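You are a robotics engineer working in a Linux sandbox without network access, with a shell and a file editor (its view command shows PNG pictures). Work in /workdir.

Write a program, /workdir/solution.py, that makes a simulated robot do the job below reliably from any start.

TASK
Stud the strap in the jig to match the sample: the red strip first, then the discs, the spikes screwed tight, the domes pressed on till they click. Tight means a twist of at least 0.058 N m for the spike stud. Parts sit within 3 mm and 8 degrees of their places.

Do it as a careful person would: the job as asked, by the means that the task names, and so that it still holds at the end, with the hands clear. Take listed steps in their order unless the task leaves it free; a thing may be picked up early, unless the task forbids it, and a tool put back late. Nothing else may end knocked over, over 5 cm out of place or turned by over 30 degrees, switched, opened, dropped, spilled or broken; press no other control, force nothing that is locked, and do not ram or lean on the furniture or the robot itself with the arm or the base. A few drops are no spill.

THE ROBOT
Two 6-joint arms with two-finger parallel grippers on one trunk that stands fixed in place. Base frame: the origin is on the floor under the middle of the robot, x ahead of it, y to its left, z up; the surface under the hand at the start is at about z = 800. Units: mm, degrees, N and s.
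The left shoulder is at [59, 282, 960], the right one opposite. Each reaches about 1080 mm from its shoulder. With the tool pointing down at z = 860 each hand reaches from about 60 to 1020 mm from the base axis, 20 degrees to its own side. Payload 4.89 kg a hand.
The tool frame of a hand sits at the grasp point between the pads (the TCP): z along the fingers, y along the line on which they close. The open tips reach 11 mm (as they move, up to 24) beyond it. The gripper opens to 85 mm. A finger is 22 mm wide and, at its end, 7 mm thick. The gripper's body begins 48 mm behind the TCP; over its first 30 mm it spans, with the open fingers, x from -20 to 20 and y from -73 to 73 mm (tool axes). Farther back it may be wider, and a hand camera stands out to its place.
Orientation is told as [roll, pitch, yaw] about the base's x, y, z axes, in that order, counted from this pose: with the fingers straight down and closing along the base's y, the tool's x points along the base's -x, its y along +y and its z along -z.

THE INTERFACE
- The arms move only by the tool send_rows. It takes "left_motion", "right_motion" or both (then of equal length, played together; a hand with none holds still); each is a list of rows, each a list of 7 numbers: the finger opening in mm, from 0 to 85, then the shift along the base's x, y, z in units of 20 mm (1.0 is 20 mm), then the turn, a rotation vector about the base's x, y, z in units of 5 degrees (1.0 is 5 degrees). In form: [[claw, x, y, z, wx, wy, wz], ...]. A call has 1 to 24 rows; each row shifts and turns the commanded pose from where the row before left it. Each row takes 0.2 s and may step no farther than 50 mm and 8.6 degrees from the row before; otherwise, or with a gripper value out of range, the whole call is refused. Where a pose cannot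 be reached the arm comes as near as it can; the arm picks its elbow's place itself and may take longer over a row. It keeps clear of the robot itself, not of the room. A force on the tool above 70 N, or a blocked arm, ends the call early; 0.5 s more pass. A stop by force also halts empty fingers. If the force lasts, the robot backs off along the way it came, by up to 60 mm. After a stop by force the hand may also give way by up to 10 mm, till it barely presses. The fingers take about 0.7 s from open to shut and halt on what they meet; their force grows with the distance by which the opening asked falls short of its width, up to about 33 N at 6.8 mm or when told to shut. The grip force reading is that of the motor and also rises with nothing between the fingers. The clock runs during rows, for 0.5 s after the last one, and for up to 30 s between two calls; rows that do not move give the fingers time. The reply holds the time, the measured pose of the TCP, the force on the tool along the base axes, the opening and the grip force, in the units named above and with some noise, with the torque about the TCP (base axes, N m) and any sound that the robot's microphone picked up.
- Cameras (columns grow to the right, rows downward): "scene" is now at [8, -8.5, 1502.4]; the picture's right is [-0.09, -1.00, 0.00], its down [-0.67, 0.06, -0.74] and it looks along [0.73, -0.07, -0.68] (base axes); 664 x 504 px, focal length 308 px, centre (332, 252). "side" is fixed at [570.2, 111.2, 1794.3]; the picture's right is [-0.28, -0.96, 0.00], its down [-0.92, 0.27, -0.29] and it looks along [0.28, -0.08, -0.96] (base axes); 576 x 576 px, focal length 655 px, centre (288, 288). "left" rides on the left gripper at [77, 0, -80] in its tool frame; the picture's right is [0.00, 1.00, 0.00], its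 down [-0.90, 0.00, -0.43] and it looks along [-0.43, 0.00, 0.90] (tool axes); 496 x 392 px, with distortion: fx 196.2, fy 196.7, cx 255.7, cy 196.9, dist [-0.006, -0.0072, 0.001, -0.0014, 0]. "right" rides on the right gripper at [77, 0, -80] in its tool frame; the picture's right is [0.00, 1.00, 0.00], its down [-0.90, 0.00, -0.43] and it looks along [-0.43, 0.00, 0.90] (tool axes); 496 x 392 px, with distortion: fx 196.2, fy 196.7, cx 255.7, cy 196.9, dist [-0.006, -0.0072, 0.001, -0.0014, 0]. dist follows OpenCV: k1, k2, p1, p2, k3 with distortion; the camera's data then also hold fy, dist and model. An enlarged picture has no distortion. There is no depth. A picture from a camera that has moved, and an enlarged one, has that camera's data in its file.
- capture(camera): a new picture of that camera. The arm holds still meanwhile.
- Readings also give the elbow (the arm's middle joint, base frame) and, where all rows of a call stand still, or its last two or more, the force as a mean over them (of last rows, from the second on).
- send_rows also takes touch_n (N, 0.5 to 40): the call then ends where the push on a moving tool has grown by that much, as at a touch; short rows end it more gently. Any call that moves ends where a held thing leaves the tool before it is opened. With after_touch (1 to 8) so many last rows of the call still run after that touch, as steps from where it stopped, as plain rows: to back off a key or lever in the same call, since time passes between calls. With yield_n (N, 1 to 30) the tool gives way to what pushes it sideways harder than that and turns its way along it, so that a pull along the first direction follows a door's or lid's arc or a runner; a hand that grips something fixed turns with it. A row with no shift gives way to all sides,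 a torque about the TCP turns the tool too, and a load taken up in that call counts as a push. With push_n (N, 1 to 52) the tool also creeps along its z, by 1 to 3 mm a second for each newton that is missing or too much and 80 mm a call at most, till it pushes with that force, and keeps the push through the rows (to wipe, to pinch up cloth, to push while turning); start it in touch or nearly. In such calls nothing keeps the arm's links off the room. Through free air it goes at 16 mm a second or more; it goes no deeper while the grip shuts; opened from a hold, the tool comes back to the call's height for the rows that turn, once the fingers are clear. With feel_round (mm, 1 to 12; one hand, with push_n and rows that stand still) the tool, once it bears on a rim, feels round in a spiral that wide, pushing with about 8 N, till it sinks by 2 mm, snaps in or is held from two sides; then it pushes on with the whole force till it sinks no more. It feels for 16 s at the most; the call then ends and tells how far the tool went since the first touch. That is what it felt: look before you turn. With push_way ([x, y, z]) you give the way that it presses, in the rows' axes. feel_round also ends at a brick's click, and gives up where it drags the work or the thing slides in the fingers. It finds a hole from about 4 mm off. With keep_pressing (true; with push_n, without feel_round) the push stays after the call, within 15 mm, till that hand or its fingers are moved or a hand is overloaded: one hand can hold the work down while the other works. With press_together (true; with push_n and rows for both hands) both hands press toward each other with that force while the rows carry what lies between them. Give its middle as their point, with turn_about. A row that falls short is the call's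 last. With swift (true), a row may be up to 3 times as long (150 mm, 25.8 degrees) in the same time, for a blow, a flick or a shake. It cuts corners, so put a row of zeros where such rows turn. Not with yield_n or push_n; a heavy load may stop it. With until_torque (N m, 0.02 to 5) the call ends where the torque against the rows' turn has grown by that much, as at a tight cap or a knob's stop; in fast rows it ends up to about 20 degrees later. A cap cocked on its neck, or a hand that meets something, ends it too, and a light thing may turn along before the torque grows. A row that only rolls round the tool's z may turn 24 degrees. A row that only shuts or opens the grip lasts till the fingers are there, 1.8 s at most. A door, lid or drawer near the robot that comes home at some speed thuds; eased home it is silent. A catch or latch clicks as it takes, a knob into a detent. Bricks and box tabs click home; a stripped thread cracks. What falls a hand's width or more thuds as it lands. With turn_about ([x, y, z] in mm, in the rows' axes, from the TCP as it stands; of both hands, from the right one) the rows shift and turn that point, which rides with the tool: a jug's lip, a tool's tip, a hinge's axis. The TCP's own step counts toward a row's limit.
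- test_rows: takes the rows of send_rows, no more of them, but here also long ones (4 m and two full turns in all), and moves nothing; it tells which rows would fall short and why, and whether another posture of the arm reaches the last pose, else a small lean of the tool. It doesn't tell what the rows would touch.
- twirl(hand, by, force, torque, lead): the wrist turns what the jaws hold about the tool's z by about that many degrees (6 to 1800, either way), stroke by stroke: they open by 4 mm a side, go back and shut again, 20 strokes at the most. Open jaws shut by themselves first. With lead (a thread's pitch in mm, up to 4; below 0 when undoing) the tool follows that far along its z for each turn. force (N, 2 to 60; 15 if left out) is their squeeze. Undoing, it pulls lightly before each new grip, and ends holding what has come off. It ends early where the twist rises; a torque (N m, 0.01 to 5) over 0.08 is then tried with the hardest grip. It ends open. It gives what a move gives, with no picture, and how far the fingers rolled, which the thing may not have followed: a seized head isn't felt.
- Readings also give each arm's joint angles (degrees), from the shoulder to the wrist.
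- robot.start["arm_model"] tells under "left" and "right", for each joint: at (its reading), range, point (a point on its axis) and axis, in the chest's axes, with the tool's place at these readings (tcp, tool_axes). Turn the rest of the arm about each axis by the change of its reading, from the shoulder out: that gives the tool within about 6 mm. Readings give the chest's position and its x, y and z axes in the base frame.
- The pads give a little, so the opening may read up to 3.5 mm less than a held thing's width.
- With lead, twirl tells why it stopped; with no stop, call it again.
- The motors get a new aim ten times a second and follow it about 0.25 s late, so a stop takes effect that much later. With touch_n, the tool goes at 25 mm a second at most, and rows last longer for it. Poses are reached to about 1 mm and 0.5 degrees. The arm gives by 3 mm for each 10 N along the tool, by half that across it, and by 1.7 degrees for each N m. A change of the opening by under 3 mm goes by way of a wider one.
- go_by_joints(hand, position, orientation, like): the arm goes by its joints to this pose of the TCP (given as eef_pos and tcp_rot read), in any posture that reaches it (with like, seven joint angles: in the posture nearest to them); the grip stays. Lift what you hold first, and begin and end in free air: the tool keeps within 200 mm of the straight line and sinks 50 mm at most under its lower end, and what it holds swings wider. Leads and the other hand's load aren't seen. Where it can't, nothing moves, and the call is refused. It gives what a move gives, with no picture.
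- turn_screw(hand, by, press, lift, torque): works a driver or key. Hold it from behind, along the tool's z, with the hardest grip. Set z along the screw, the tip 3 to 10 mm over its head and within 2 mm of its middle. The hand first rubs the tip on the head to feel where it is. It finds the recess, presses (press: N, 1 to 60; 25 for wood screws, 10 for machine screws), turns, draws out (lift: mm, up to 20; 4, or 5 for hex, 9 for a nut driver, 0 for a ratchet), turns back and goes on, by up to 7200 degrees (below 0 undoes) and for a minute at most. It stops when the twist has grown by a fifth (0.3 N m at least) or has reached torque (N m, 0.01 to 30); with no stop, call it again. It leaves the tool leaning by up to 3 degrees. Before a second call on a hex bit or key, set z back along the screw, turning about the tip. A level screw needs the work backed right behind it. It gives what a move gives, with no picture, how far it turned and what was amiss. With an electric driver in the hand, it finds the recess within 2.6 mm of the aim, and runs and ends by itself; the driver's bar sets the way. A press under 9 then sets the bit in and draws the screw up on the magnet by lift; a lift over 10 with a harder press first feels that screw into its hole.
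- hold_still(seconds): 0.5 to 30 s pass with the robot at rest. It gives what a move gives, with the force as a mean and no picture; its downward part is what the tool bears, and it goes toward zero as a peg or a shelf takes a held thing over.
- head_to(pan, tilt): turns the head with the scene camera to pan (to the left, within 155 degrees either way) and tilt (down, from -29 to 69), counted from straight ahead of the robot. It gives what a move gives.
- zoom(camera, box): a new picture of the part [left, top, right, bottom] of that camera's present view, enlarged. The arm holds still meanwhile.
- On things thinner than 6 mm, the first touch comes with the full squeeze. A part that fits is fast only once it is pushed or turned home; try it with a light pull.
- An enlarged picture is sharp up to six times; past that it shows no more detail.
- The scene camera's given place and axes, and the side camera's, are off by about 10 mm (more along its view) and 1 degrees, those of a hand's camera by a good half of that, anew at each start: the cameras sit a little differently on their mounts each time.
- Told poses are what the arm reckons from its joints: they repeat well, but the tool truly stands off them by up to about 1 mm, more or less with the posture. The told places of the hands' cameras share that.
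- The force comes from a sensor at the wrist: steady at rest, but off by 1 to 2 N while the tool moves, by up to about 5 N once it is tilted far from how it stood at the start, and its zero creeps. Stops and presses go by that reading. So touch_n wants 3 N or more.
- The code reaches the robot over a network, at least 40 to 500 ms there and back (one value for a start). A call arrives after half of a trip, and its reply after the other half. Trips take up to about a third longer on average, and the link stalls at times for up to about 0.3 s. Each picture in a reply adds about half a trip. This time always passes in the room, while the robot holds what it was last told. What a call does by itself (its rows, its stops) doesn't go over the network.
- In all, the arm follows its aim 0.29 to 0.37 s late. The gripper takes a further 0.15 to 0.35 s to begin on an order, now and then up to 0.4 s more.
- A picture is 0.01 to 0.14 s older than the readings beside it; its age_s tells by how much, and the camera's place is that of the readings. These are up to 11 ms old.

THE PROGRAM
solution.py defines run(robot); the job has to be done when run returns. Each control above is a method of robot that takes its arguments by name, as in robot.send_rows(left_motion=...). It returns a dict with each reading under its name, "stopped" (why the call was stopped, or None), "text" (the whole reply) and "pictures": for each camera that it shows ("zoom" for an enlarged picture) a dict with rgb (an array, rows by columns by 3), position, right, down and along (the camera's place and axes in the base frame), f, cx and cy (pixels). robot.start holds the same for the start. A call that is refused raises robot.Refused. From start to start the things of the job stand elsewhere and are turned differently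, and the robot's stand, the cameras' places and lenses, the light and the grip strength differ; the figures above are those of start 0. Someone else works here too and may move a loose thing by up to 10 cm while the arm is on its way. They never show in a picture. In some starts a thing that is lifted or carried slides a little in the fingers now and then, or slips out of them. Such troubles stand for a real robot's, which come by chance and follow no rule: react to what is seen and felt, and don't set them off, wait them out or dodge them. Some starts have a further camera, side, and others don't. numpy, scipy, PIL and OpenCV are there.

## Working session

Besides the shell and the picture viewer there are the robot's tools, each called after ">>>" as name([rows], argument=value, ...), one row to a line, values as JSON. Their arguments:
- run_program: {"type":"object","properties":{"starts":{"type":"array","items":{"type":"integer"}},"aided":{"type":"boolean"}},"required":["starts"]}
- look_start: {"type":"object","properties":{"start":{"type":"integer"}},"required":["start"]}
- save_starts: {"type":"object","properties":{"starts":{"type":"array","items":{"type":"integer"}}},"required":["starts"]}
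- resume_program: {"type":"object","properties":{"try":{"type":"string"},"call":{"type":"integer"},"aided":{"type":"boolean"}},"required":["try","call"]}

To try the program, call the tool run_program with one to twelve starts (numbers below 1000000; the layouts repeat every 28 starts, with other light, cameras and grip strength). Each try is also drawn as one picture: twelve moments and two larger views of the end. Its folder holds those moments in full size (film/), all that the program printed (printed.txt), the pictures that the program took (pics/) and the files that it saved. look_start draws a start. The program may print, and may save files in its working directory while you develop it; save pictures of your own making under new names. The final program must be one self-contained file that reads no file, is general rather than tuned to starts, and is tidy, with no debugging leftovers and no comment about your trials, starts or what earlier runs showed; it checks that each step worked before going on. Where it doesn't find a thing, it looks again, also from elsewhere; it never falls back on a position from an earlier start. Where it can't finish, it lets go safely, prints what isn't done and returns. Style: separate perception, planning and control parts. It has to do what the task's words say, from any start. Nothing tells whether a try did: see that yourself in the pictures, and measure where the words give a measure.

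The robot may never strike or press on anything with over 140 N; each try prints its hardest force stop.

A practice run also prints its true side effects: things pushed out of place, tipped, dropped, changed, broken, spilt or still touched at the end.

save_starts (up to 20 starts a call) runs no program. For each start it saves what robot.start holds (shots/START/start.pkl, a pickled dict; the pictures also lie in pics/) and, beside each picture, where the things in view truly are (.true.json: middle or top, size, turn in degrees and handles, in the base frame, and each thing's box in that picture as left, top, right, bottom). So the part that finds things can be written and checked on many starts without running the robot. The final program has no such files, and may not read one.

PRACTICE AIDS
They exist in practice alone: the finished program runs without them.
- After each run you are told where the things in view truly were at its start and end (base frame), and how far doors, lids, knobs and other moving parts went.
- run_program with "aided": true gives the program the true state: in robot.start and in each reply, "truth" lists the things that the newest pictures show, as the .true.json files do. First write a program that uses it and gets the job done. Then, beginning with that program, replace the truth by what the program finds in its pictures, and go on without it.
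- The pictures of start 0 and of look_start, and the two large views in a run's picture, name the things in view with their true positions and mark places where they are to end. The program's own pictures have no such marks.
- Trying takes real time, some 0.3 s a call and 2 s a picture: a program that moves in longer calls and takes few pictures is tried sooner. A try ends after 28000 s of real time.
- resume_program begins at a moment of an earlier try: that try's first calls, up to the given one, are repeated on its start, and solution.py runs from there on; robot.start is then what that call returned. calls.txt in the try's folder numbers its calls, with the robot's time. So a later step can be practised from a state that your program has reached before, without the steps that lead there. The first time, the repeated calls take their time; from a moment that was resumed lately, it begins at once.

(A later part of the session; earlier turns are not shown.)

View /workdir/v/m_side0.png

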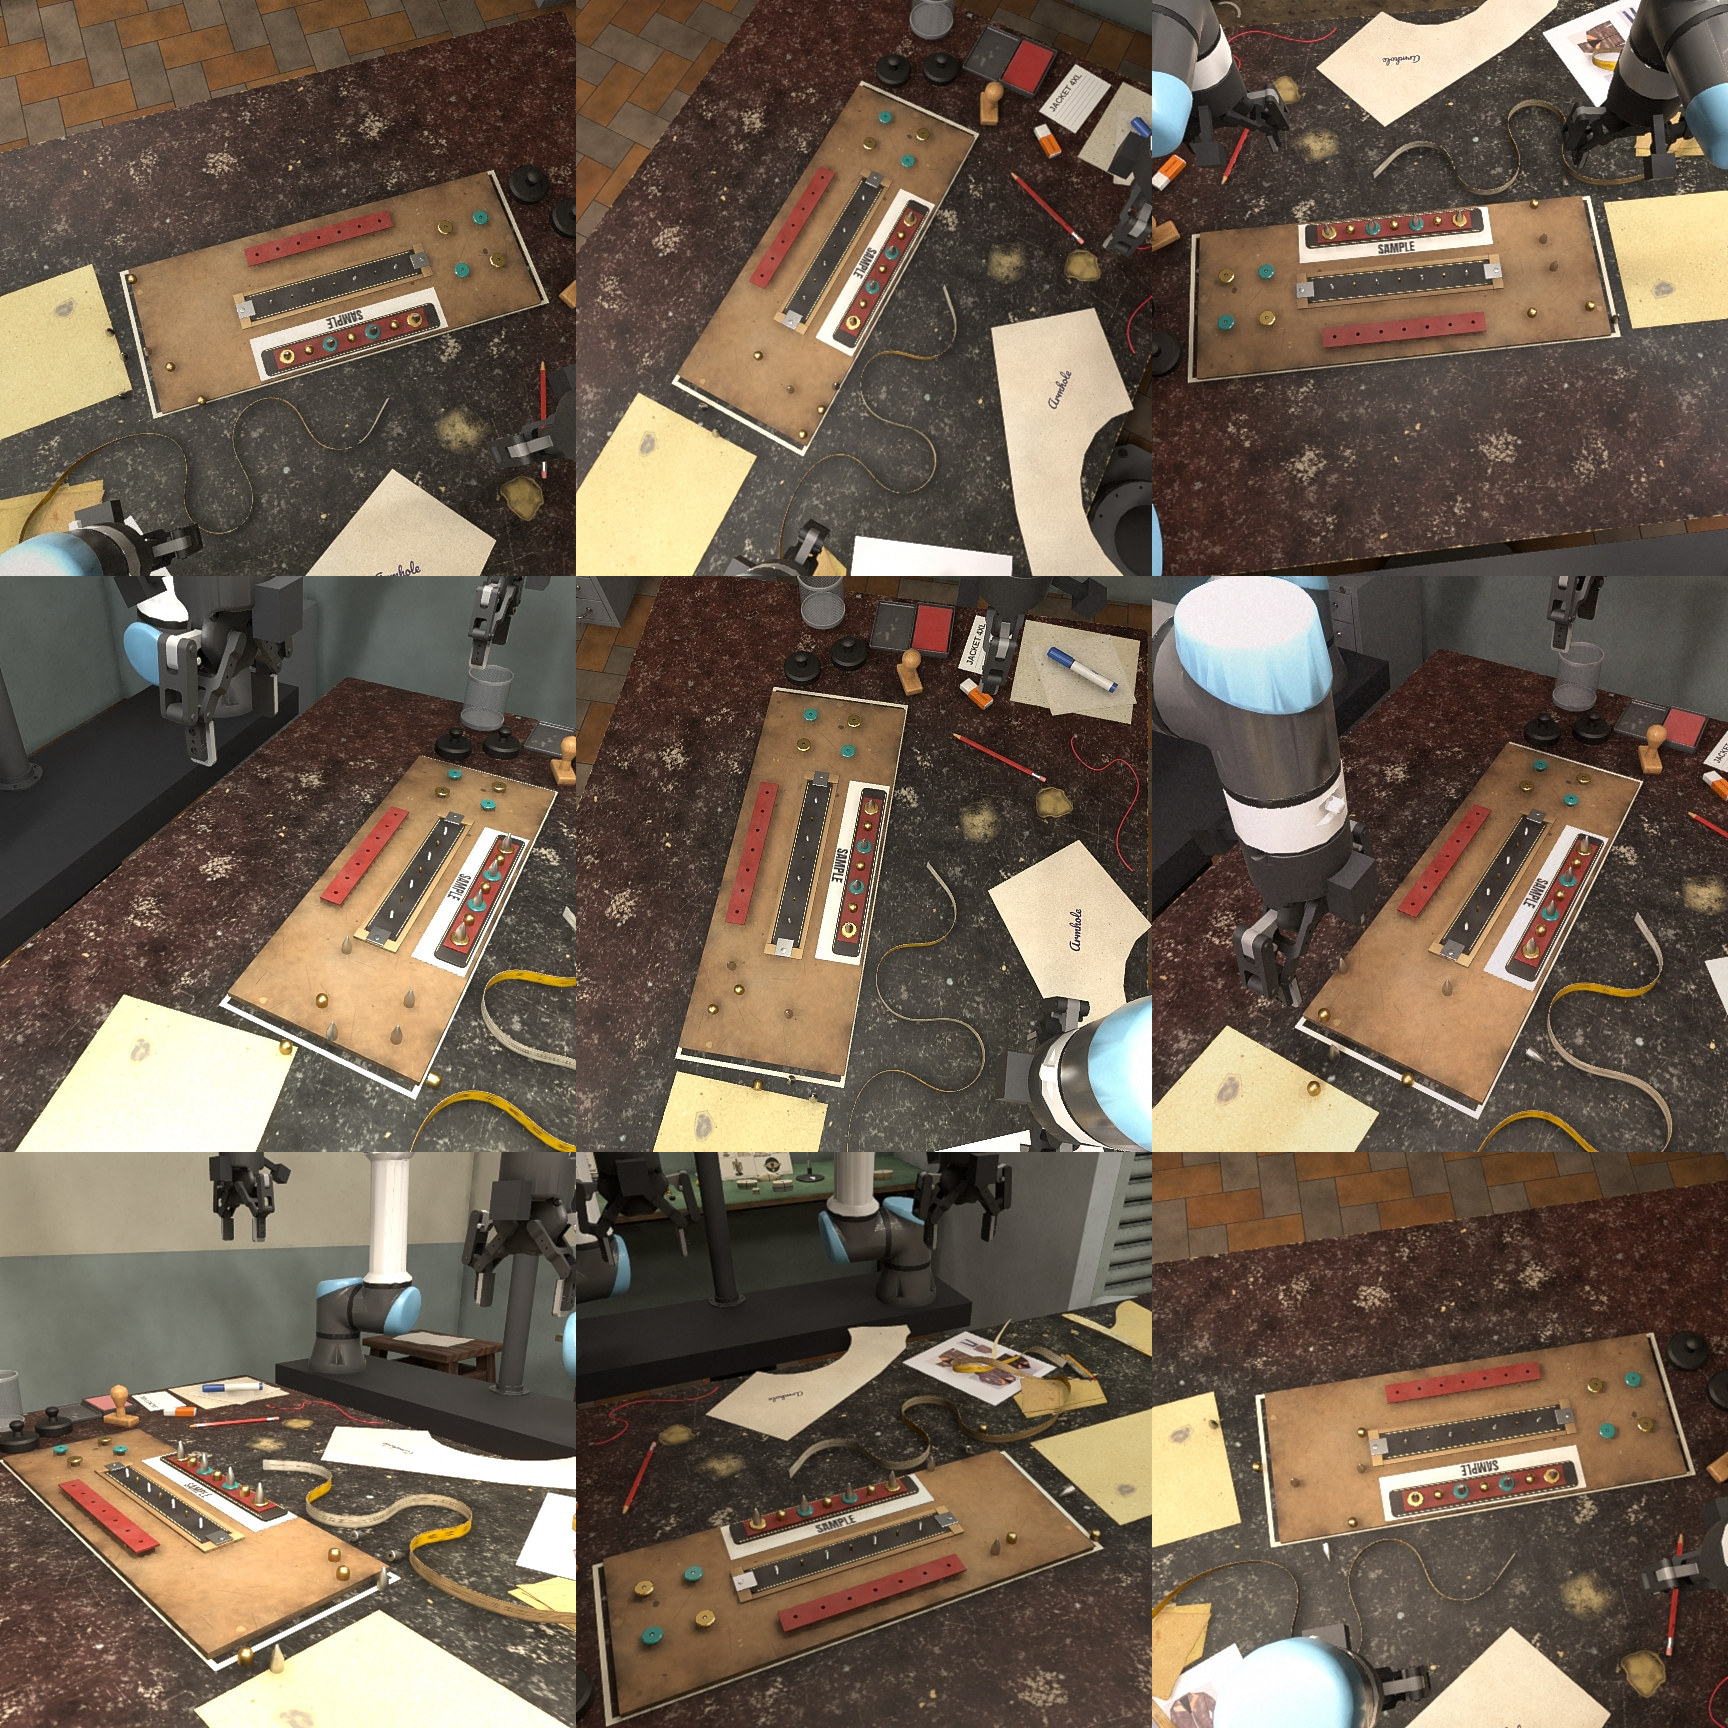

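>>> look_start(start=3)

```text
t: 0.0
left_eef_pos: [610.7, 261.8, 1072.6]
left_tcp_rot: [0.0, 0.0, -0.1]
left_force: [0.0, 0.0, 0.0]
left_ft_torque: [0.0, 0.0, 0.0]
left_grip_width: 85.3
left_grip_force: 0.0
left_joint angles: [2.5, 9.5, 0.0, 89.9, 99.5, 90.0, 2.4]
left_elbow: [130.0, 409.9, 1378.9]
right_eef_pos: [522.9, -201.5, 1151.4]
right_tcp_rot: [0.0, 0.0, 0.0]
right_force: [0.0, 0.0, 0.0]
right_ft_torque: [0.0, 0.0, 0.0]
right_grip_width: 85.3
right_grip_force: 0.0
right_joint angles: [10.1, 0.3, 0.0, 88.5, 88.8, 90.0, 10.1]
right_elbow: [61.1, -412.7, 1385.1]
chest position: [-0.1, 0.1, 960.0]
chest axes: [[1.0, 0.0, 0.0], [0.0, 1.0, 0.0], [0.0, 0.0, 1.0]]
head pan, tilt: [1.5, 47.9]
pictures: runs/003_start3/pics/000_scene.png, runs/003_start3/pics/000_right.png, runs/003_start3/pics/000_left.png, runs/003_start3/pics/000_side.png
```

```bash
cd /workdir; grep -h -o '{"name": "studding[^}]*}' shots/*/pics/*.true.json | sed 's/"box.*//' | sort | uniq -c; cat shots/*/pics/*.true.json | grep -o '"name": "[^"]*"' | sort | uniq -c; grep '==' all_truth.txt | cut -c1-200
```

```text
     12 {"name": "studding board", "centre": [615.0, 90.0, 810.0], "size": [610.0, 236.0, 20.0], "yaw": -90.0, "tilt": 0, "foot_top_z": [800.0, 820.0], 
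      8 "name": "blank pattern card"
    224 "name": "brass concho disc"
      4 "name": "cuff tab pattern"
    336 "name": "dome stud"
     32 "name": "eraser"
     40 "name": "iron pattern weight"
     32 "name": "jacket picture sheet"
     60 "name": "pencil"
     28 "name": "pocket facing pattern"
     40 "name": "pocket flap pattern"
    112 "name": "red leather strip"
     16 "name": "red tie string"
     24 "name": "rubber stamp"
     20 "name": "sample card"
    448 "name": "spike stud"
     12 "name": "studding board"
     76 "name": "tape measure"
    224 "name": "teal concho disc"
     24 "name": "waist strap"
     16 "name": "waist tab pattern"
     16 "name": "white armhole pattern"
== 0 ['scene', 'right', 'left', 'side'] [547.5, 283.1, 1075.7] [0.0, 0.0, 0.0] [542.1, -145.1, 1146.2] [-0.2, -0.2, 0.2] [-5.1, 42.5] [-0.1, -0.1, 960.0] [('scene', (504, 664, 3), 307.6), ('right', (3
== 1 ['scene', 'right', 'left', 'side'] [680.3, 359.3, 1066.9] [0.0, 0.0, 0.0] [525.6, -195.4, 1110.2] [0.0, 0.0, 0.0] [-2.0, 38.5] [-0.1, -0.1, 960.1] [('scene', (504, 664, 3), 272.9), ('right', (392
== 2 ['scene', 'right', 'left', 'side'] [675.3, 222.6, 1045.5] [0.0, 0.0, 0.0] [591.1, -237.3, 1076.3] [0.0, 0.0, 0.0] [-2.5, 48.5] [0.0, 0.0, 960.2] [('scene', (504, 664, 3), 257.6), ('right', (392, 
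== 3 ['scene', 'right', 'left', 'side'] [610.7, 261.8, 1072.6] [0.0, 0.0, -0.1] [522.9, -201.5, 1151.4] [0.0, 0.0, 0.0] [1.5, 47.9] [-0.1, 0.1, 960.0] [('scene', (504, 664, 3), 318.6), ('right', (392,
== 4 ['scene', 'right', 'left', 'side'] [534.6, 168.7, 1137.2] [0.0, 0.0, 0.0] [615.2, -313.1, 1124.6] [0.0, 0.0, -0.1] [-3.2, 39.8] [0.1, 0.0, 959.9] [('scene', (504, 664, 3), 293.0), ('right', (392,
== 5 ['scene', 'right', 'left', 'side'] [628.1, 240.2, 1123.6] [0.0, 0.0, 0.0] [596.3, -264.6, 1055.9] [0.0, 0.0, 0.0] [4.9, 48.8] [-0.0, 0.0, 960.1] [('scene', (504, 664, 3), 259.8), ('right', (392, 
== 6 ['scene', 'right', 'left', 'side'] [552.7, 385.4, 1088.0] [0.0, -0.1, 0.0] [536.9, -163.4, 1142.9] [0.0, 0.1, -0.1] [4.4, 44.8] [-0.1, 0.0, 960.0] [('scene', (504, 664, 3), 329.4), ('right', (392
== 7 ['scene', 'right', 'left', 'side'] [600.9, 230.4, 1124.4] [0.0, 0.0, 0.0] [524.8, -198.3, 1138.2] [0.0, -0.1, 0.0] [-4.1, 43.5] [0.0, 0.1, 960.1] [('scene', (504, 664, 3), 250.7), ('right', (392,
== 8 ['scene', 'right', 'left', 'side'] [499.2, 255.0, 1142.8] [0.0, 0.0, 0.0] [550.6, -104.6, 1105.2] [0.0, 0.0, 0.0] [4.6, 41.2] [0.2, -0.0, 960.1] [('scene', (504, 664, 3), 318.8), ('right', (392, 
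== 9 ['scene', 'right', 'left', 'side'] [506.6, 239.9, 1111.0] [0.0, 0.0, -0.1] [597.4, -179.1, 1067.2] [0.0, 0.0, 0.0] [2.9, 33.2] [-0.1, -0.1, 960.0] [('scene', (504, 664, 3), 283.6), ('right', (392
== 10 ['scene', 'right', 'left', 'side'] [622.7, 319.9, 1048.1] [0.0, 0.0, 0.0] [523.7, -199.2, 1097.5] [0.1, 0.0, 0.0] [-1.9, 49.1] [0.0, -0.1, 960.0] [('scene', (504, 664, 3), 307.2), ('right', (392
== 11 ['scene', 'right', 'left', 'side'] [573.7, 393.3, 1099.1] [0.0, 0.0, 0.0] [545.8, -127.5, 1133.0] [0.0, 0.0, 0.0] [4.0, 40.9] [0.2, 0.0, 959.9] [('scene', (504, 664, 3), 308.4), ('right', (392, 
== 12 ['scene', 'right', 'left', 'side'] [556.9, 228.0, 1042.8] [0.0, 0.0, 0.0] [538.0, -157.4, 1078.8] [0.0, 0.0, 0.0] [3.6, 30.9] [0.0, 0.0, 960.1] [('scene', (504, 664, 3), 322.5), ('right', (392, 
== 13 ['scene', 'right', 'left', 'side'] [493.5, 265.8, 1112.7] [0.1, 0.0, 0.0] [546.5, -274.7, 1097.9] [0.0, 0.0, -0.1] [6.3, 51.5] [-0.0, 0.1, 960.2] [('scene', (504, 664, 3), 257.7), ('right', (392
== 14 ['scene', 'right', 'left', 'side'] [578.4, 256.9, 1043.9] [0.0, 0.0, 0.0] [541.7, -265.8, 1079.4] [0.0, 0.1, 0.0] [1.3, 49.7] [-0.1, -0.1, 960.0] [('scene', (504, 664, 3), 278.4), ('right', (392
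== 15 ['scene', 'right', 'left', 'side'] [526.1, 194.5, 1077.8] [-0.1, 0.1, 0.0] [522.9, -202.0, 1110.8] [0.1, -0.1, 0.0] [3.4, 31.0] [0.3, -0.2, 960.0] [('scene', (504, 664, 3), 292.8), ('right', (39
== 16 ['scene', 'right', 'left', 'side'] [501.4, 252.0, 1100.5] [0.1, -0.1, -0.2] [544.6, -133.4, 1094.9] [0.1, -0.1, 0.0] [8.6, 35.7] [-0.1, 0.1, 960.1] [('scene', (504, 664, 3), 339.5), ('right', (3
== 17 ['scene', 'right', 'left', 'side'] [622.0, 283.3, 1046.4] [0.0, -0.1, 0.0] [523.7, -200.2, 1055.3] [-0.1, 0.0, 0.0] [-3.7, 49.4] [-0.1, -0.1, 960.0] [('scene', (504, 664, 3), 272.7), ('right', (
== 18 ['scene', 'right', 'left', 'side'] [528.4, 187.0, 1096.3] [0.0, 0.0, 0.0] [615.9, -380.8, 1086.3] [-0.1, -0.1, 0.0] [-6.4, 42.1] [-0.1, -0.1, 960.0] [('scene', (504, 664, 3), 277.2), ('right', (
== 19 ['scene', 'right', 'left', 'side'] [601.5, 390.8, 1050.4] [-0.1, 0.0, 0.1] [466.8, -84.3, 1139.2] [0.0, -0.1, 0.0] [7.6, 40.2] [0.0, -0.1, 960.2] [('scene', (504, 664, 3), 331.4), ('right', (392
== 20 ['scene', 'right', 'left', 'side'] [520.4, 207.9, 1144.1] [0.0, 0.1, -0.1] [516.2, -218.3, 1128.5] [0.1, 0.0, -0.1] [-3.1, 42.0] [0.2, 0.1, 960.1] [('scene', (504, 664, 3), 270.9), ('right', (39
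== 21 ['scene', 'right', 'left', 'side'] [564.1, 254.0, 1056.5] [0.0, 0.0, 0.0] [536.6, -162.4, 1092.8] [0.0, -0.1, 0.1] [1.4, 39.9] [0.1, -0.1, 959.9] [('scene', (504, 664, 3), 268.9), ('right', (392
== 22 ['scene', 'right', 'left', 'side'] [668.7, 340.9, 1084.4] [0.0, 0.0, 0.0] [553.3, -253.8, 1140.2] [0.0, -0.1, -0.1] [2.7, 42.1] [-0.2, 0.1, 959.8] [('scene', (504, 664, 3), 338.5), ('right', (39
== 23 ['scene', 'right', 'left', 'side'] [654.5, 327.6, 1047.4] [0.0, 0.0, 0.0] [553.3, -263.2, 1150.2] [0.0, 0.1, -0.2] [1.7, 37.4] [-0.0, 0.0, 959.9] [('scene', (504, 664, 3), 318.4), ('right', (392
== 24 ['scene', 'right', 'left', 'side'] [578.7, 281.9, 1077.8] [0.0, 0.0, 0.0] [532.4, -174.9, 1138.5] [0.0, 0.0, 0.0] [1.5, 36.0] [-0.0, 0.0, 959.8] [('scene', (504, 664, 3), 337.5), ('right', (392,
== 25 ['scene', 'right', 'left', 'side'] [592.3, 358.2, 1099.0] [0.0, -0.1, -0.1] [544.4, -135.0, 1143.4] [0.0, 0.0, 0.0] [3.7, 39.8] [0.0, 0.0, 959.9] [('scene', (504, 664, 3), 271.2), ('right', (392
== 26 ['scene', 'right', 'left', 'side'] [607.0, 247.0, 1076.3] [0.0, 0.0, 0.0] [529.1, -184.5, 1100.5] [0.2, -0.2, -0.1] [2.9, 34.4] [0.1, 0.0, 960.2] [('scene', (504, 664, 3), 250.2), ('right', (392
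== 27 ['scene', 'right', 'left', 'side'] [533.5, 171.5, 1152.7] [0.0, 0.0, 0.0] [622.3, -259.1, 1110.0] [0.0, 0.0, 0.0] [-6.9, 40.3] [0.2, -0.0, 959.8] [('scene', (504, 664, 3), 333.3), ('right', (392
```

View /workdir/runs/003_start3/pics/000_side.png

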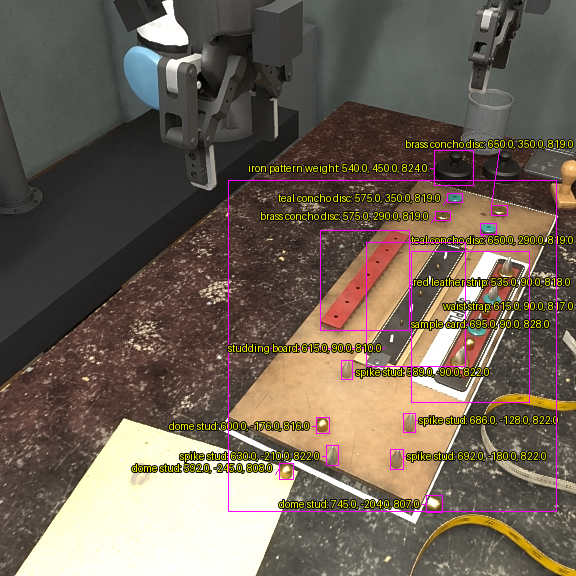

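View /workdir/runs/003_start3/pics/000_left.png

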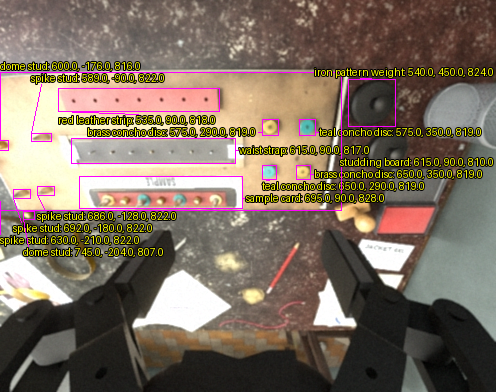

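```bash
cd /workdir; grep -h -o '{"name": "waist strap[^}]*}' shots/3/pics/*.true.json | head -1;  grep -h -o '{"name": "sample card[^}]*}' shots/3/pics/*.true.json | head -1
cat > lib0.py <<'EOF'
import numpy as np, cv2, pickle, time
from scipy.spatial.transform import Rotation as Rot
R0=np.diag([-1.,1.,-1.])
def rpy2R(r): return Rot.from_euler('xyz',r,degrees=True).as_matrix()@R0
def R2rpy(R): return Rot.from_matrix(R@R0).as_euler('xyz',degrees=True)
class Arm:
    def __init__(s,robot,side):
        s.r=robot;s.side=side;s.last=robot.start
        s.p=np.array(robot.start[side+'_eef_pos'],float);s.R=rpy2R(robot.start[side+'_tcp_rot']);s.g=min(85,robot.start[side+'_grip_width'])
    def pos(s): return np.array(s.last[s.side+'_eef_pos'],float)
    def rot(s): return rpy2R(s.last[s.side+'_tcp_rot'])
    def sync(s): s.p=s.pos();s.R=s.rot()
    def show(s,tag=''):
        l=s.last;k=s.side
        print(tag,'t',l['t'],l[k+'_eef_pos'],l[k+'_tcp_rot'],'F',l[k+'_force'],'T',l[k+'_ft_torque'],'g',l[k+'_grip_width'],l[k+'_grip_force'],'J',l[k+'_joint angles'],l['stopped'],list(l['pictures']))
    def rows(s,rows,**kw):
        s.last=s.r.send_rows(**{s.side+'_motion':[[float(x) for x in r] for r in rows]},**kw);return s.last
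    def move(s,p=None,R=None,g=None,step=35,ang=7,**kw):
        p=s.p if p is None else np.array(p,float);R=s.R if R is None else R
        if g is not None: s.g=g
        d=p-s.p;w=Rot.from_matrix(R@s.R.T).as_rotvec(degrees=True)
        n=max(1,int(np.ceil(max(np.linalg.norm(d)/step,np.linalg.norm(w)/ang))))
        row=[s.g,*(d/n/20),*(w/n/5)]
        while n>0:
            k=min(n,24);s.rows([row]*k,**kw);n-=k
            if s.last['stopped']: s.sync();return s.last
        s.p=p;s.R=R
        return s.last
    def grip(s,g):
        s.g=g;return s.rows([[g,0,0,0,0,0,0]])
EOF
cat > solution.py <<'EOF'
import sys; sys.path.insert(0,'/workdir')
from lib0 import *
def run(robot):
    L=Arm(robot,'left');Rr=Arm(robot,'right')
    shots={}
    def zoom(a,name,box):
        t=time.time()
        r=robot.zoom(camera=a.side,box=box);p=r['pictures']['zoom'];shots[name]=p
        print(name,{k:(v if k!='rgb' else v.shape) for k,v in p.items()},r['t'],list(r),time.time()-t)
    def cap(a,name):
        r=robot.capture(camera=a.side);shots[name]=r['pictures'][a.side];print(r['t'],list(r['pictures']))
    L.move([640,90,900],rpy2R([0,0,0]));L.show();print(L.last['text'])
    cap(L,'a');zoom(L,'az',[100,50,400,300])
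    L.move([640,150,870]);L.show()
    zoom(L,'b',[160,80,350,230]);zoom(L,'b2',[215,130,297,195])
    L.move([690,150,880]);zoom(L,'c',[160,100,350,250])
    L.move([600,150,880],rpy2R([0,-20,0]));zoom(L,'d',[160,60,350,210])
    L.move([520,180,880],rpy2R([0,-20,0]));zoom(L,'e',[160,80,350,230])
    L.move([575,320,870],rpy2R([0,-20,0]));zoom(L,'f',[130,80,380,260])
    L.move([600,320,1000],rpy2R([0,0,0]))
    Rr.move([640,-180,900],rpy2R([0,0,0]));Rr.show();zoom(Rr,'g',[100,50,400,300])
    Rr.move([740,-204,860],rpy2R([0,0,0]));Rr.show();zoom(Rr,'h',[215,180,297,245])
    Rr.move([690,-180,870],rpy2R([0,0,0]));Rr.show();zoom(Rr,'i',[215,180,297,245])
    Rr.move([690,-180,950]);
    Rr.grip(0);Rr.show();cap(Rr,'j')
    Rr.grip(24);Rr.show();cap(Rr,'k')
    pickle.dump(shots,open('shots.pkl','wb'))
EOF
```

```text
{"name": "waist strap", "centre": [615.0, 90.0, 817.0], "size": [280.0, 42.0, 16.0], "yaw": -90.0, "tilt": 0, "foot_top_z": [809.0, 825.0], "box": [71, 138, 235, 163]}
{"name": "sample card", "centre": [695.0, 90.0, 828.0], "size": [300.0, 66.0, 38.0], "yaw": -90.0, "tilt": 0, "foot_top_z": [809.0, 847.0], "box": [79, 176, 242, 208]}
```

>>> run_program(starts=[3], aided=true)

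```text
start 3: the program crashed; ended at 3 s after 2 calls; force stops 0; side effects: none; picture: runs/004_start3/film.png
truly, at the start (base frame, mm): red leather strip middle [535.0, 90.0, 818.0], turned -90.0 degrees; brass concho disc middle [575.0, 290.0, 819.0], turned 90.0 degrees; teal concho disc middle [575.0, 350.0, 819.0], turned 90.0 degrees; teal concho disc middle [650.0, 290.0, 819.0], turned 90.0 degrees; brass concho disc middle [650.0, 350.0, 819.0], turned 90.0 degrees; spike stud middle [686.0, -128.0, 822.0], turned -163.0 degrees; spike stud middle [692.0, -180.0, 822.0], turned -44.0 degrees; spike stud middle [589.0, -90.0, 822.0], turned 110.0 degrees; spike stud middle [630.0, -210.0, 822.0], turned 135.0 degrees; dome stud middle [592.0, -245.0, 808.0], turned -20.0 degrees; dome stud middle [745.0, -204.0, 807.0], turned -91.0 degrees; dome stud middle [600.0, -176.0, 816.0], turned 160.0 degrees; waist strap middle [615.0, 90.0, 817.0], turned -90.0 degrees; studding board middle [615.0, 90.0, 810.0], turned -90.0 degrees; sample card middle [695.0, 90.0, 828.0], turned -90.0 degrees; iron pattern weight middle [540.0, 450.0, 824.0], turned 90.0 degrees
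truly, at the end (base frame, mm): red leather strip middle [535.0, 90.0, 818.0], turned -90.0 degrees; brass concho disc middle [575.0, 290.0, 819.0], turned 90.0 degrees; teal concho disc middle [575.0, 350.0, 819.0], turned 90.0 degrees; teal concho disc middle [650.0, 290.0, 819.0], turned 90.0 degrees; brass concho disc middle [650.0, 350.0, 819.0], turned 90.0 degrees; spike stud middle [686.0, -128.0, 822.0], turned -163.0 degrees; spike stud middle [692.0, -180.0, 822.0], turned -44.0 degrees; spike stud middle [589.0, -90.0, 822.0], turned 110.0 degrees; spike stud middle [630.0, -210.0, 822.0], turned 135.0 degrees; dome stud middle [592.0, -245.0, 808.0], turned -20.0 degrees; dome stud middle [745.0, -204.0, 807.0], turned -91.0 degrees; dome stud middle [600.0, -176.0, 816.0], turned 160.0 degrees; waist strap middle [615.0, 90.0, 817.0], turned -90.0 degrees; studding board middle [615.0, 90.0, 810.0], turned -90.0 degrees; sample card middle [695.0, 90.0, 828.0], turned -90.0 degrees; pencil middle [900.0, 330.0, 804.0], turned 158.0 degrees
 t 2.4 [640.4, 89.2, 899.7] [0.1, 0.0, -0.1] F [-0.3, -0.3, 1.0] T [0.01, -0.03, -0.02] g 85.3 0.1 J [18.1, 29.7, 0.0, 88.9, 118.5, 90.0, 18.0] None []
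t: 2.4
left_eef_pos: [640.4, 89.2, 899.7]
left_tcp_rot: [0.1, 0.0, -0.1]
left_force: [-0.3, -0.3, 1.0]
left_ft_torque: [0.01, -0.03, -0.02]
left_grip_width: 85.3
left_grip_force: 0.1
left_joint angles: [18.1, 29.7, 0.0, 88.9, 118.5, 90.0, 18.0]
left_elbow: [258.2, 347.8, 1328.9]
right_eef_pos: [522.9, -201.6, 1151.4]
right_tcp_rot: [0.0, 0.0, 0.0]
right_force: [0.3, -0.5, 0.4]
right_ft_torque: [0.06, 0.06, 0.0]
right_grip_width: 85.3
right_grip_force: 0.1
right_joint angles: [10.1, 0.3, 0.0, 88.5, 88.8, 90.0, 10.1]
right_elbow: [61.1, -412.7, 1385.1]
left joints allow a turn about the tool's z of: [190.0, -150.0]
chest position: [-0.1, 0.0, 960.0]
chest axes: [[1.0, -0.0001, 0.0], [0.0001, 1.0, 0.0], [0.0, 0.0, 1.0]]
head pan, tilt: [1.5, 47.9]
Traceback (most recent call last):
  File "solution.py", line 13, in run
    cap(L,'a');zoom(L,'az',[100,50,400,300])
    ~~~^^^^^^^
  File "solution.py", line 11, in cap
    r=robot.capture(camera=a.side);shots[name]=r['pictures'][a.side];print(r['t'],list(r['pictures']))
                                                                           ~^^^^^
KeyError: 't'
```

```bash
cd /workdir; sed -i "s/,r\['t'\],list(r)/,list(r),r['text']/; s/print(r\['t'\],list(r\['pictures'\]))/print(list(r),r['text'])/" solution.py
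```

```text
(no output)
```

>>> run_program(starts=[3], aided=true)

```text
start 3: the program ran to its end; ended at 27 s after 26 calls; force stops 0; side effects: none; picture: runs/005_start3/film.png
truly, at the start (base frame, mm): red leather strip middle [535.0, 90.0, 818.0], turned -90.0 degrees; brass concho disc middle [575.0, 290.0, 819.0], turned 90.0 degrees; teal concho disc middle [575.0, 350.0, 819.0], turned 90.0 degrees; teal concho disc middle [650.0, 290.0, 819.0], turned 90.0 degrees; brass concho disc middle [650.0, 350.0, 819.0], turned 90.0 degrees; spike stud middle [686.0, -128.0, 822.0], turned -163.0 degrees; spike stud middle [692.0, -180.0, 822.0], turned -44.0 degrees; spike stud middle [589.0, -90.0, 822.0], turned 110.0 degrees; spike stud middle [630.0, -210.0, 822.0], turned 135.0 degrees; dome stud middle [592.0, -245.0, 808.0], turned -20.0 degrees; dome stud middle [745.0, -204.0, 807.0], turned -91.0 degrees; dome stud middle [600.0, -176.0, 816.0], turned 160.0 degrees; waist strap middle [615.0, 90.0, 817.0], turned -90.0 degrees; studding board middle [615.0, 90.0, 810.0], turned -90.0 degrees; sample card middle [695.0, 90.0, 828.0], turned -90.0 degrees; iron pattern weight middle [540.0, 450.0, 824.0], turned 90.0 degrees
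truly, at the end (base frame, mm): red leather strip middle [535.0, 90.0, 818.0], turned -90.0 degrees; brass concho disc middle [575.0, 290.0, 819.0], turned 90.0 degrees; teal concho disc middle [575.0, 350.0, 819.0], turned 90.0 degrees; teal concho disc middle [650.0, 290.0, 819.0], turned 90.0 degrees; brass concho disc middle [650.0, 350.0, 819.0], turned 90.0 degrees; spike stud middle [686.0, -128.0, 822.0], turned -163.0 degrees; spike stud middle [692.0, -180.0, 822.0], turned -44.0 degrees; spike stud middle [589.0, -90.0, 822.0], turned 110.0 degrees; spike stud middle [630.0, -210.0, 822.0], turned 135.0 degrees; dome stud middle [592.0, -245.0, 808.0], turned -20.0 degrees; dome stud middle [745.0, -204.0, 807.0], turned -91.0 degrees; dome stud middle [600.0, -176.0, 816.0], turned 160.0 degrees; iron pattern weight middle [540.0, 450.0, 824.0], turned 90.0 degrees; tape measure middle [874.0, -247.0, 808.0], its own corners [[929.0, -505.0, 812.0], [806.0, 116.0, 816.0], [806.0, 115.0, 800.0], [928.0, -494.0, 800.0]], 50% lying open; iron pattern weight middle [615.0, 495.0, 824.0], turned 90.0 degrees; rubber stamp middle [730.0, 460.0, 839.0], turned 115.0 degrees
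ght': array([ 0.0025,  1.    , -0.0019]), 'down': array([ 7.025e-01, -4.000e-04,  7.117e-01]), 'along': array([ 0.7117, -0.0032, -0.7025]), 'f': 385.3, 'cx': 248.5, 'cy': 247.7, 'age_s': 0.112, 'rgb': (388, 496, 3)} ['stopped', 'text', '1.96 times; it has an f, cx and cy of its own', 'truth', 'pictures'] 1.96 times; it has an f, cx and cy of its own 1.2053024768829346
 t 17.3 [640.2, -180.5, 900.1] [0.0, 0.1, 0.0] F [0.8, 0.3, 0.5] T [-0.03, 0.14, 0.03] g 85.3 0.0 J [10.1, 24.8, 0.0, 96.4, 121.1, 90.0, 10.1] None []
g {'position': array([ 560.2, -180. ,  978.8]), 'right': array([ 5.0e-04,  1.0e+00, -1.5e-03]), 'down': array([9.030e-01, 2.000e-04, 4.296e-01]), 'along': array([ 0.4296, -0.0016, -0.903 ]), 'f': 300.1, 'cx': 255.9, 'cy': 228.9, 'age_s': 0.105, 'rgb': (388, 496, 3)} ['stopped', 'text', '1.53 times; it has an f, cx and cy of its own', 'truth', 'pictures'] 1.53 times; it has an f, cx and cy of its own 0.9467895030975342
 t 19.1 [739.9, -203.8, 860.1] [0.0, 0.1, 0.0] F [0.2, -0.5, 0.7] T [0.06, 0.04, 0.01] g 85.3 0.0 J [6.8, 37.8, 0.0, 81.8, 119.5, 90.0, 6.8] None []
h {'position': array([ 660.3, -203.6,  938.8]), 'right': array([ 2.0e-04,  1.0e+00, -1.7e-03]), 'down': array([9.030e-01, 6.000e-04, 4.295e-01]), 'along': array([ 0.4295, -0.0016, -0.903 ]), 'f': 1172.8, 'cx': 246.0, 'cy': 101.1, 'age_s': 0.13, 'rgb': (388, 496, 3)} ['stopped', 'text', '5.98 times; it has an f, cx and cy of its own', 'truth', 'pictures'] 5.98 times; it has an f, cx and cy of its own 1.1068272590637207
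 t 20.6 [689.7, -180.4, 869.8] [-0.1, -0.1, 0.0] F [0.7, -0.3, 0.1] T [0.03, 0.12, 0.0] g 85.3 0.0 J [9.4, 32.3, 0.0, 89.6, 122.0, 90.1, 9.4] None []
i {'position': array([ 609.7, -179.8,  948.8]), 'right': array([ 5.0e-04,  1.0e+00, -1.6e-03]), 'down': array([9.023e-01, 2.000e-04, 4.311e-01]), 'along': array([ 0.4311, -0.0016, -0.9023]), 'f': 1172.8, 'cx': 246.0, 'cy': 101.1, 'age_s': 0.105, 'rgb': (388, 496, 3)} ['stopped', 'text', '5.98 times; it has an f, cx and cy of its own', 'truth', 'pictures'] 5.98 times; it has an f, cx and cy of its own 0.8367362022399902
 t 24.3 [690.1, -180.2, 950.4] [0.0, 0.0, 0.0] F [0.9, 0.1, 0.2] T [-0.02, 0.15, -0.02] g 0.0 26.3 J [9.4, 27.5, 0.0, 84.1, 111.6, 90.0, 9.4] None []
['stopped', 'text', 'taken', 'truth', 'pictures'] taken
 t 26.2 [690.1, -180.2, 950.4] [0.0, 0.0, 0.0] F [0.4, 0.3, 0.5] T [-0.04, 0.08, -0.01] g 23.9 0.0 J [9.4, 27.5, 0.0, 84.1, 111.6, 90.0, 9.4] None []
['stopped', 'text', 'taken', 'truth', 'pictures'] taken
```

```bash
cd /workdir; ls runs/005_start3 runs/005_start3/pics; cat runs/005_start3/calls.txt | cut -c1-200; cut -c1-420 runs/005_start3/printed.txt | grep -v '^left\|^right' | head -40; cat > mont.py <<'EOF'
import sys,glob
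from PIL import Image, ImageDraw
def mont(files,out,cols=3,scale=1.0,label=True):
    ims=[Image.open(f).convert('RGB') for f in files]
    ims=[i.resize((int(i.width*scale),int(i.height*scale)),Image.LANCZOS) if scale!=1 else i for i in ims]
    w=max(i.width for i in ims);h=max(i.height for i in ims)
    M=Image.new('RGB',(w*min(cols,len(ims)),h*((len(ims)+cols-1)//cols)))
    d=ImageDraw.Draw(M)
    for k,i in enumerate(ims):
        M.paste(i,((k%cols)*w,(k//cols)*h))
        if label: d.text(((k%cols)*w+3,(k//cols)*h+3),files[k].split('/')[-1],fill=(0,255,0))
    M.save(out)
if __name__=='__main__':
    mont(sys.argv[4:],sys.argv[1],int(sys.argv[2]),float(sys.argv[3]))
EOF
python3 mont.py v/a.png 3 1.2 $(ls runs/005_start3/pics/*.png | grep -v 000_)
```

```text
runs/005_start3:
calls.txt
film
film.png
pics
printed.txt
shots.pkl
solution.py

runs/005_start3/pics:
000_left.json
000_left.png
000_right.json
000_right.png
000_scene.json
000_scene.png
000_side.json
000_side.png
002_left.json
002_left.png
003_zoom.json
003_zoom.png
005_zoom.json
005_zoom.png
006_zoom.json
006_zoom.png
009_zoom.json
009_zoom.png
011_zoom.json
011_zoom.png
013_zoom.json
013_zoom.png
016_zoom.json
016_zoom.png
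019_zoom.json
019_zoom.png
022_zoom.json
022_zoom.png
024_zoom.json
024_zoom.png
028_right.json
028_right.png
030_right.json
030_right.png
1 2.4 s send_rows
2 2.5 s capture
3 2.8 s zoom
4 4.1 s send_rows
5 4.2 s zoom
6 4.5 s zoom
7 5.8 s send_rows
8 5.9 s zoom
9 8.3 s send_rows
10 8.5 s zoom
11 10.0 s send_rows
12 10.2 s zoom
13 13.0 s send_rows
14 13.2 s zoom
15 14.9 s send_rows
16 17.3 s send_rows
17 17.4 s zoom
18 19.1 s send_rows
19 19.3 s zoom
20 20.6 s send_rows
21 20.8 s zoom
22 22.3 s send_rows
23 24.3 s send_rows
24 24.5 s capture
25 26.2 s send_rows
26 26.4 s capture
 t 2.4 [639.8, 89.8, 899.7] [0.1, 0.1, -0.1] F [-0.3, -0.5, 0.7] T [0.05, -0.04, -0.01] g 85.3 0.1 J [18.1, 29.6, 0.0, 89.0, 118.5, 90.0, 18.0] None []
t: 2.4
chest position: [-0.1, 0.0, 960.0]
chest axes: [[1.0, -0.0001, 0.0], [0.0001, 1.0, 0.0], [0.0, 0.0, 1.0]]
head pan, tilt: [1.5, 47.9]
['stopped', 'text', 'taken', 'truth', 'pictures'] taken
az {'position': array([562.8,  89.9, 979.6]), 'right': array([ 0.0019,  1.    , -0.0018]), 'down': array([ 9.031e-01, -9.000e-04,  4.294e-01]), 'along': array([ 0.4294, -0.0024, -0.9031]), 'f': 300.1, 'cx': 255.9, 'cy': 228.9, 'age_s': 0.113, 'rgb': (388, 496, 3)} ['stopped', 'text', '1.53 times; it has an f, cx and cy of its own', 'truth', 'pictures'] 1.53 times; it has an f, cx and cy of its own 0.9088137149810791
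 t 4.1 [639.8, 149.3, 870.2] [-0.2, 0.0, -0.1] F [0.3, -0.5, 0.4] T [0.09, 0.02, 0.01] g 85.3 0.0 J [12.9, 28.4, 0.0, 96.1, 124.5, 89.8, 12.8] None []
b {'position': array([562.4, 150.1, 950.5]), 'right': array([ 0.0011,  1.    , -0.0026]), 'down': array([9.028e-01, 2.000e-04, 4.300e-01]), 'along': array([ 0.43  , -0.0029, -0.9028]), 'f': 504.6, 'cx': 248.9, 'cy': 302.8, 'age_s': 0.105, 'rgb': (388, 496, 3)} ['stopped', 'text', '2.57 times; it has an f, cx and cy of its own', 'truth', 'pictures'] 2.57 times; it has an f, cx and cy of its own 0.9299113750457764
b2 {'position': array([562.4, 149.9, 950.5]), 'right': array([ 0.001 ,  1.    , -0.0018]), 'down': array([ 9.028e-01, -1.000e-04,  4.300e-01]), 'along': array([ 0.43  , -0.0021, -0.9028]), 'f': 1171.2, 'cx': 245.8, 'cy': 399.2, 'age_s': 0.111, 'rgb': (388, 496, 3)} ['stopped', 'text', '5.97 times; it has an f, cx and cy of its own', 'truth', 'pictures'] 5.97 times; it has an f, cx and cy of its own 0.7220509052276611
c {'position': array([612.6, 150.2, 959.6]), 'right': array([ 0.0015,  1.    , -0.0019]), 'down': array([ 9.031e-01, -5.000e-04,  4.294e-01]), 'along': array([ 0.4294, -0.0025, -0.9031]), 'f': 505.5, 'cx': 249.1, 'cy': 251.0, 'age_s': 0.116, 'rgb': (388, 496, 3)} ['stopped', 'text', '2.58 times; it has an f, cx and cy of its own', 'truth', 'pictures'] 2.58 times; it has an f, cx and cy of its own 1.2040667533874512
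d {'position': array([501. , 149.7, 928.7]), 'right': array([ 0.0024,  1.    , -0.002 ]), 'down': array([ 7.024e-01, -4.000e-04,  7.118e-01]), 'along': array([ 0.7118, -0.0031, -0.7024]), 'f': 503.1, 'cx': 248.9, 'cy': 354.3, 'age_s': 0.114, 'rgb': (388, 496, 3)} ['stopped', 'text', '2.56 times; it has an f, cx and cy of its own', 'truth', 'pictures'] 2.56 times; it has an f, cx and cy of its own 0.8999269008636475
e {'position': array([420.4, 179.8, 928.9]), 'right': array([ 0.0026,  1.    , -0.0023]), 'down': array([ 7.019e-01, -2.000e-04,  7.123e-01]), 'along': array([ 0.7123, -0.0036, -0.7019]), 'f': 504.6, 'cx': 248.9, 'cy': 302.8, 'age_s': 0.105, 'rgb': (388, 496, 3)} ['stopped', 'text', '2.57 times; it has an f, cx and cy of its own', 'truth', 'pictures'] 2.57 times; it has an f, cx and cy of its own 0.811378002166748
f {'position': array([475.5, 319.9, 919. ]), 'right': array([ 0.0025,  1.    , -0.0019]), 'down': array([ 7.025e-01, -4.000e-04,  7.117e-01]), 'along': array([ 0.7117, -0.0032, -0.7025]), 'f': 385.3, 'cx': 248.5, 'cy': 247.7, 'age_s': 0.112, 'rgb': (388, 496, 3)} ['stopped', 'text', '1.96 times; it has an f, cx and cy of its own', 'truth', 'pictures'] 1.96 times; it has an f, cx and cy of its own 1.2053024768829346
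 t 17.3 [640.2, -180.5, 900.1] [0.0, 0.1, 0.0] F [0.8, 0.3, 0.5] T [-0.03, 0.14, 0.03] g 85.3 0.0 J [10.1, 24.8, 0.0, 96.4, 121.1, 90.0, 10.1] None []
g {'position': array([ 560.2, -180. ,  978.8]), 'right': array([ 5.0e-04,  1.0e+00, -1.5e-03]), 'down': array([9.030e-01, 2.000e-04, 4.296e-01]), 'along': array([ 0.4296, -0.0016, -0.903 ]), 'f': 300.1, 'cx': 255.9, 'cy': 228.9, 'age_s': 0.105, 'rgb': (388, 496, 3)} ['stopped', 'text', '1.53 times; it has an f, cx and cy of its own', 'truth', 'pictures'] 1.53 times; it has an f, cx and cy of its own 0.946789503097534
 t 19.1 [739.9, -203.8, 860.1] [0.0, 0.1, 0.0] F [0.2, -0.5, 0.7] T [0.06, 0.04, 0.01] g 85.3 0.0 J [6.8, 37.8, 0.0, 81.8, 119.5, 90.0, 6.8] None []
h {'position': array([ 660.3, -203.6,  938.8]), 'right': array([ 2.0e-04,  1.0e+00, -1.7e-03]), 'down': array([9.030e-01, 6.000e-04, 4.295e-01]), 'along': array([ 0.4295, -0.0016, -0.903 ]), 'f': 1172.8, 'cx': 246.0, 'cy': 101.1, 'age_s': 0.13, 'rgb': (388, 496, 3)} ['stopped', 'text', '5.98 times; it has an f, cx and cy of its own', 'truth', 'pictures'] 5.98 times; it has an f, cx and cy of its own 1.106827259063720
 t 20.6 [689.7, -180.4, 869.8] [-0.1, -0.1, 0.0] F [0.7, -0.3, 0.1] T [0.03, 0.12, 0.0] g 85.3 0.0 J [9.4, 32.3, 0.0, 89.6, 122.0, 90.1, 9.4] None []
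i {'position': array([ 609.7, -179.8,  948.8]), 'right': array([ 5.0e-04,  1.0e+00, -1.6e-03]), 'down': array([9.023e-01, 2.000e-04, 4.311e-01]), 'along': array([ 0.4311, -0.0016, -0.9023]), 'f': 1172.8, 'cx': 246.0, 'cy': 101.1, 'age_s': 0.105, 'rgb': (388, 496, 3)} ['stopped', 'text', '5.98 times; it has an f, cx and cy of its own', 'truth', 'pictures'] 5.98 times; it has an f, cx and cy of its own 0.83673620223999
 t 24.3 [690.1, -180.2, 950.4] [0.0, 0.0, 0.0] F [0.9, 0.1, 0.2] T [-0.02, 0.15, -0.02] g 0.0 26.3 J [9.4, 27.5, 0.0, 84.1, 111.6, 90.0, 9.4] None []
['stopped', 'text', 'taken', 'truth', 'pictures'] taken
 t 26.2 [690.1, -180.2, 950.4] [0.0, 0.0, 0.0] F [0.4, 0.3, 0.5] T [-0.04, 0.08, -0.01] g 23.9 0.0 J [9.4, 27.5, 0.0, 84.1, 111.6, 90.0, 9.4] None []
['stopped', 'text', 'taken', 'truth', 'pictures'] taken
```

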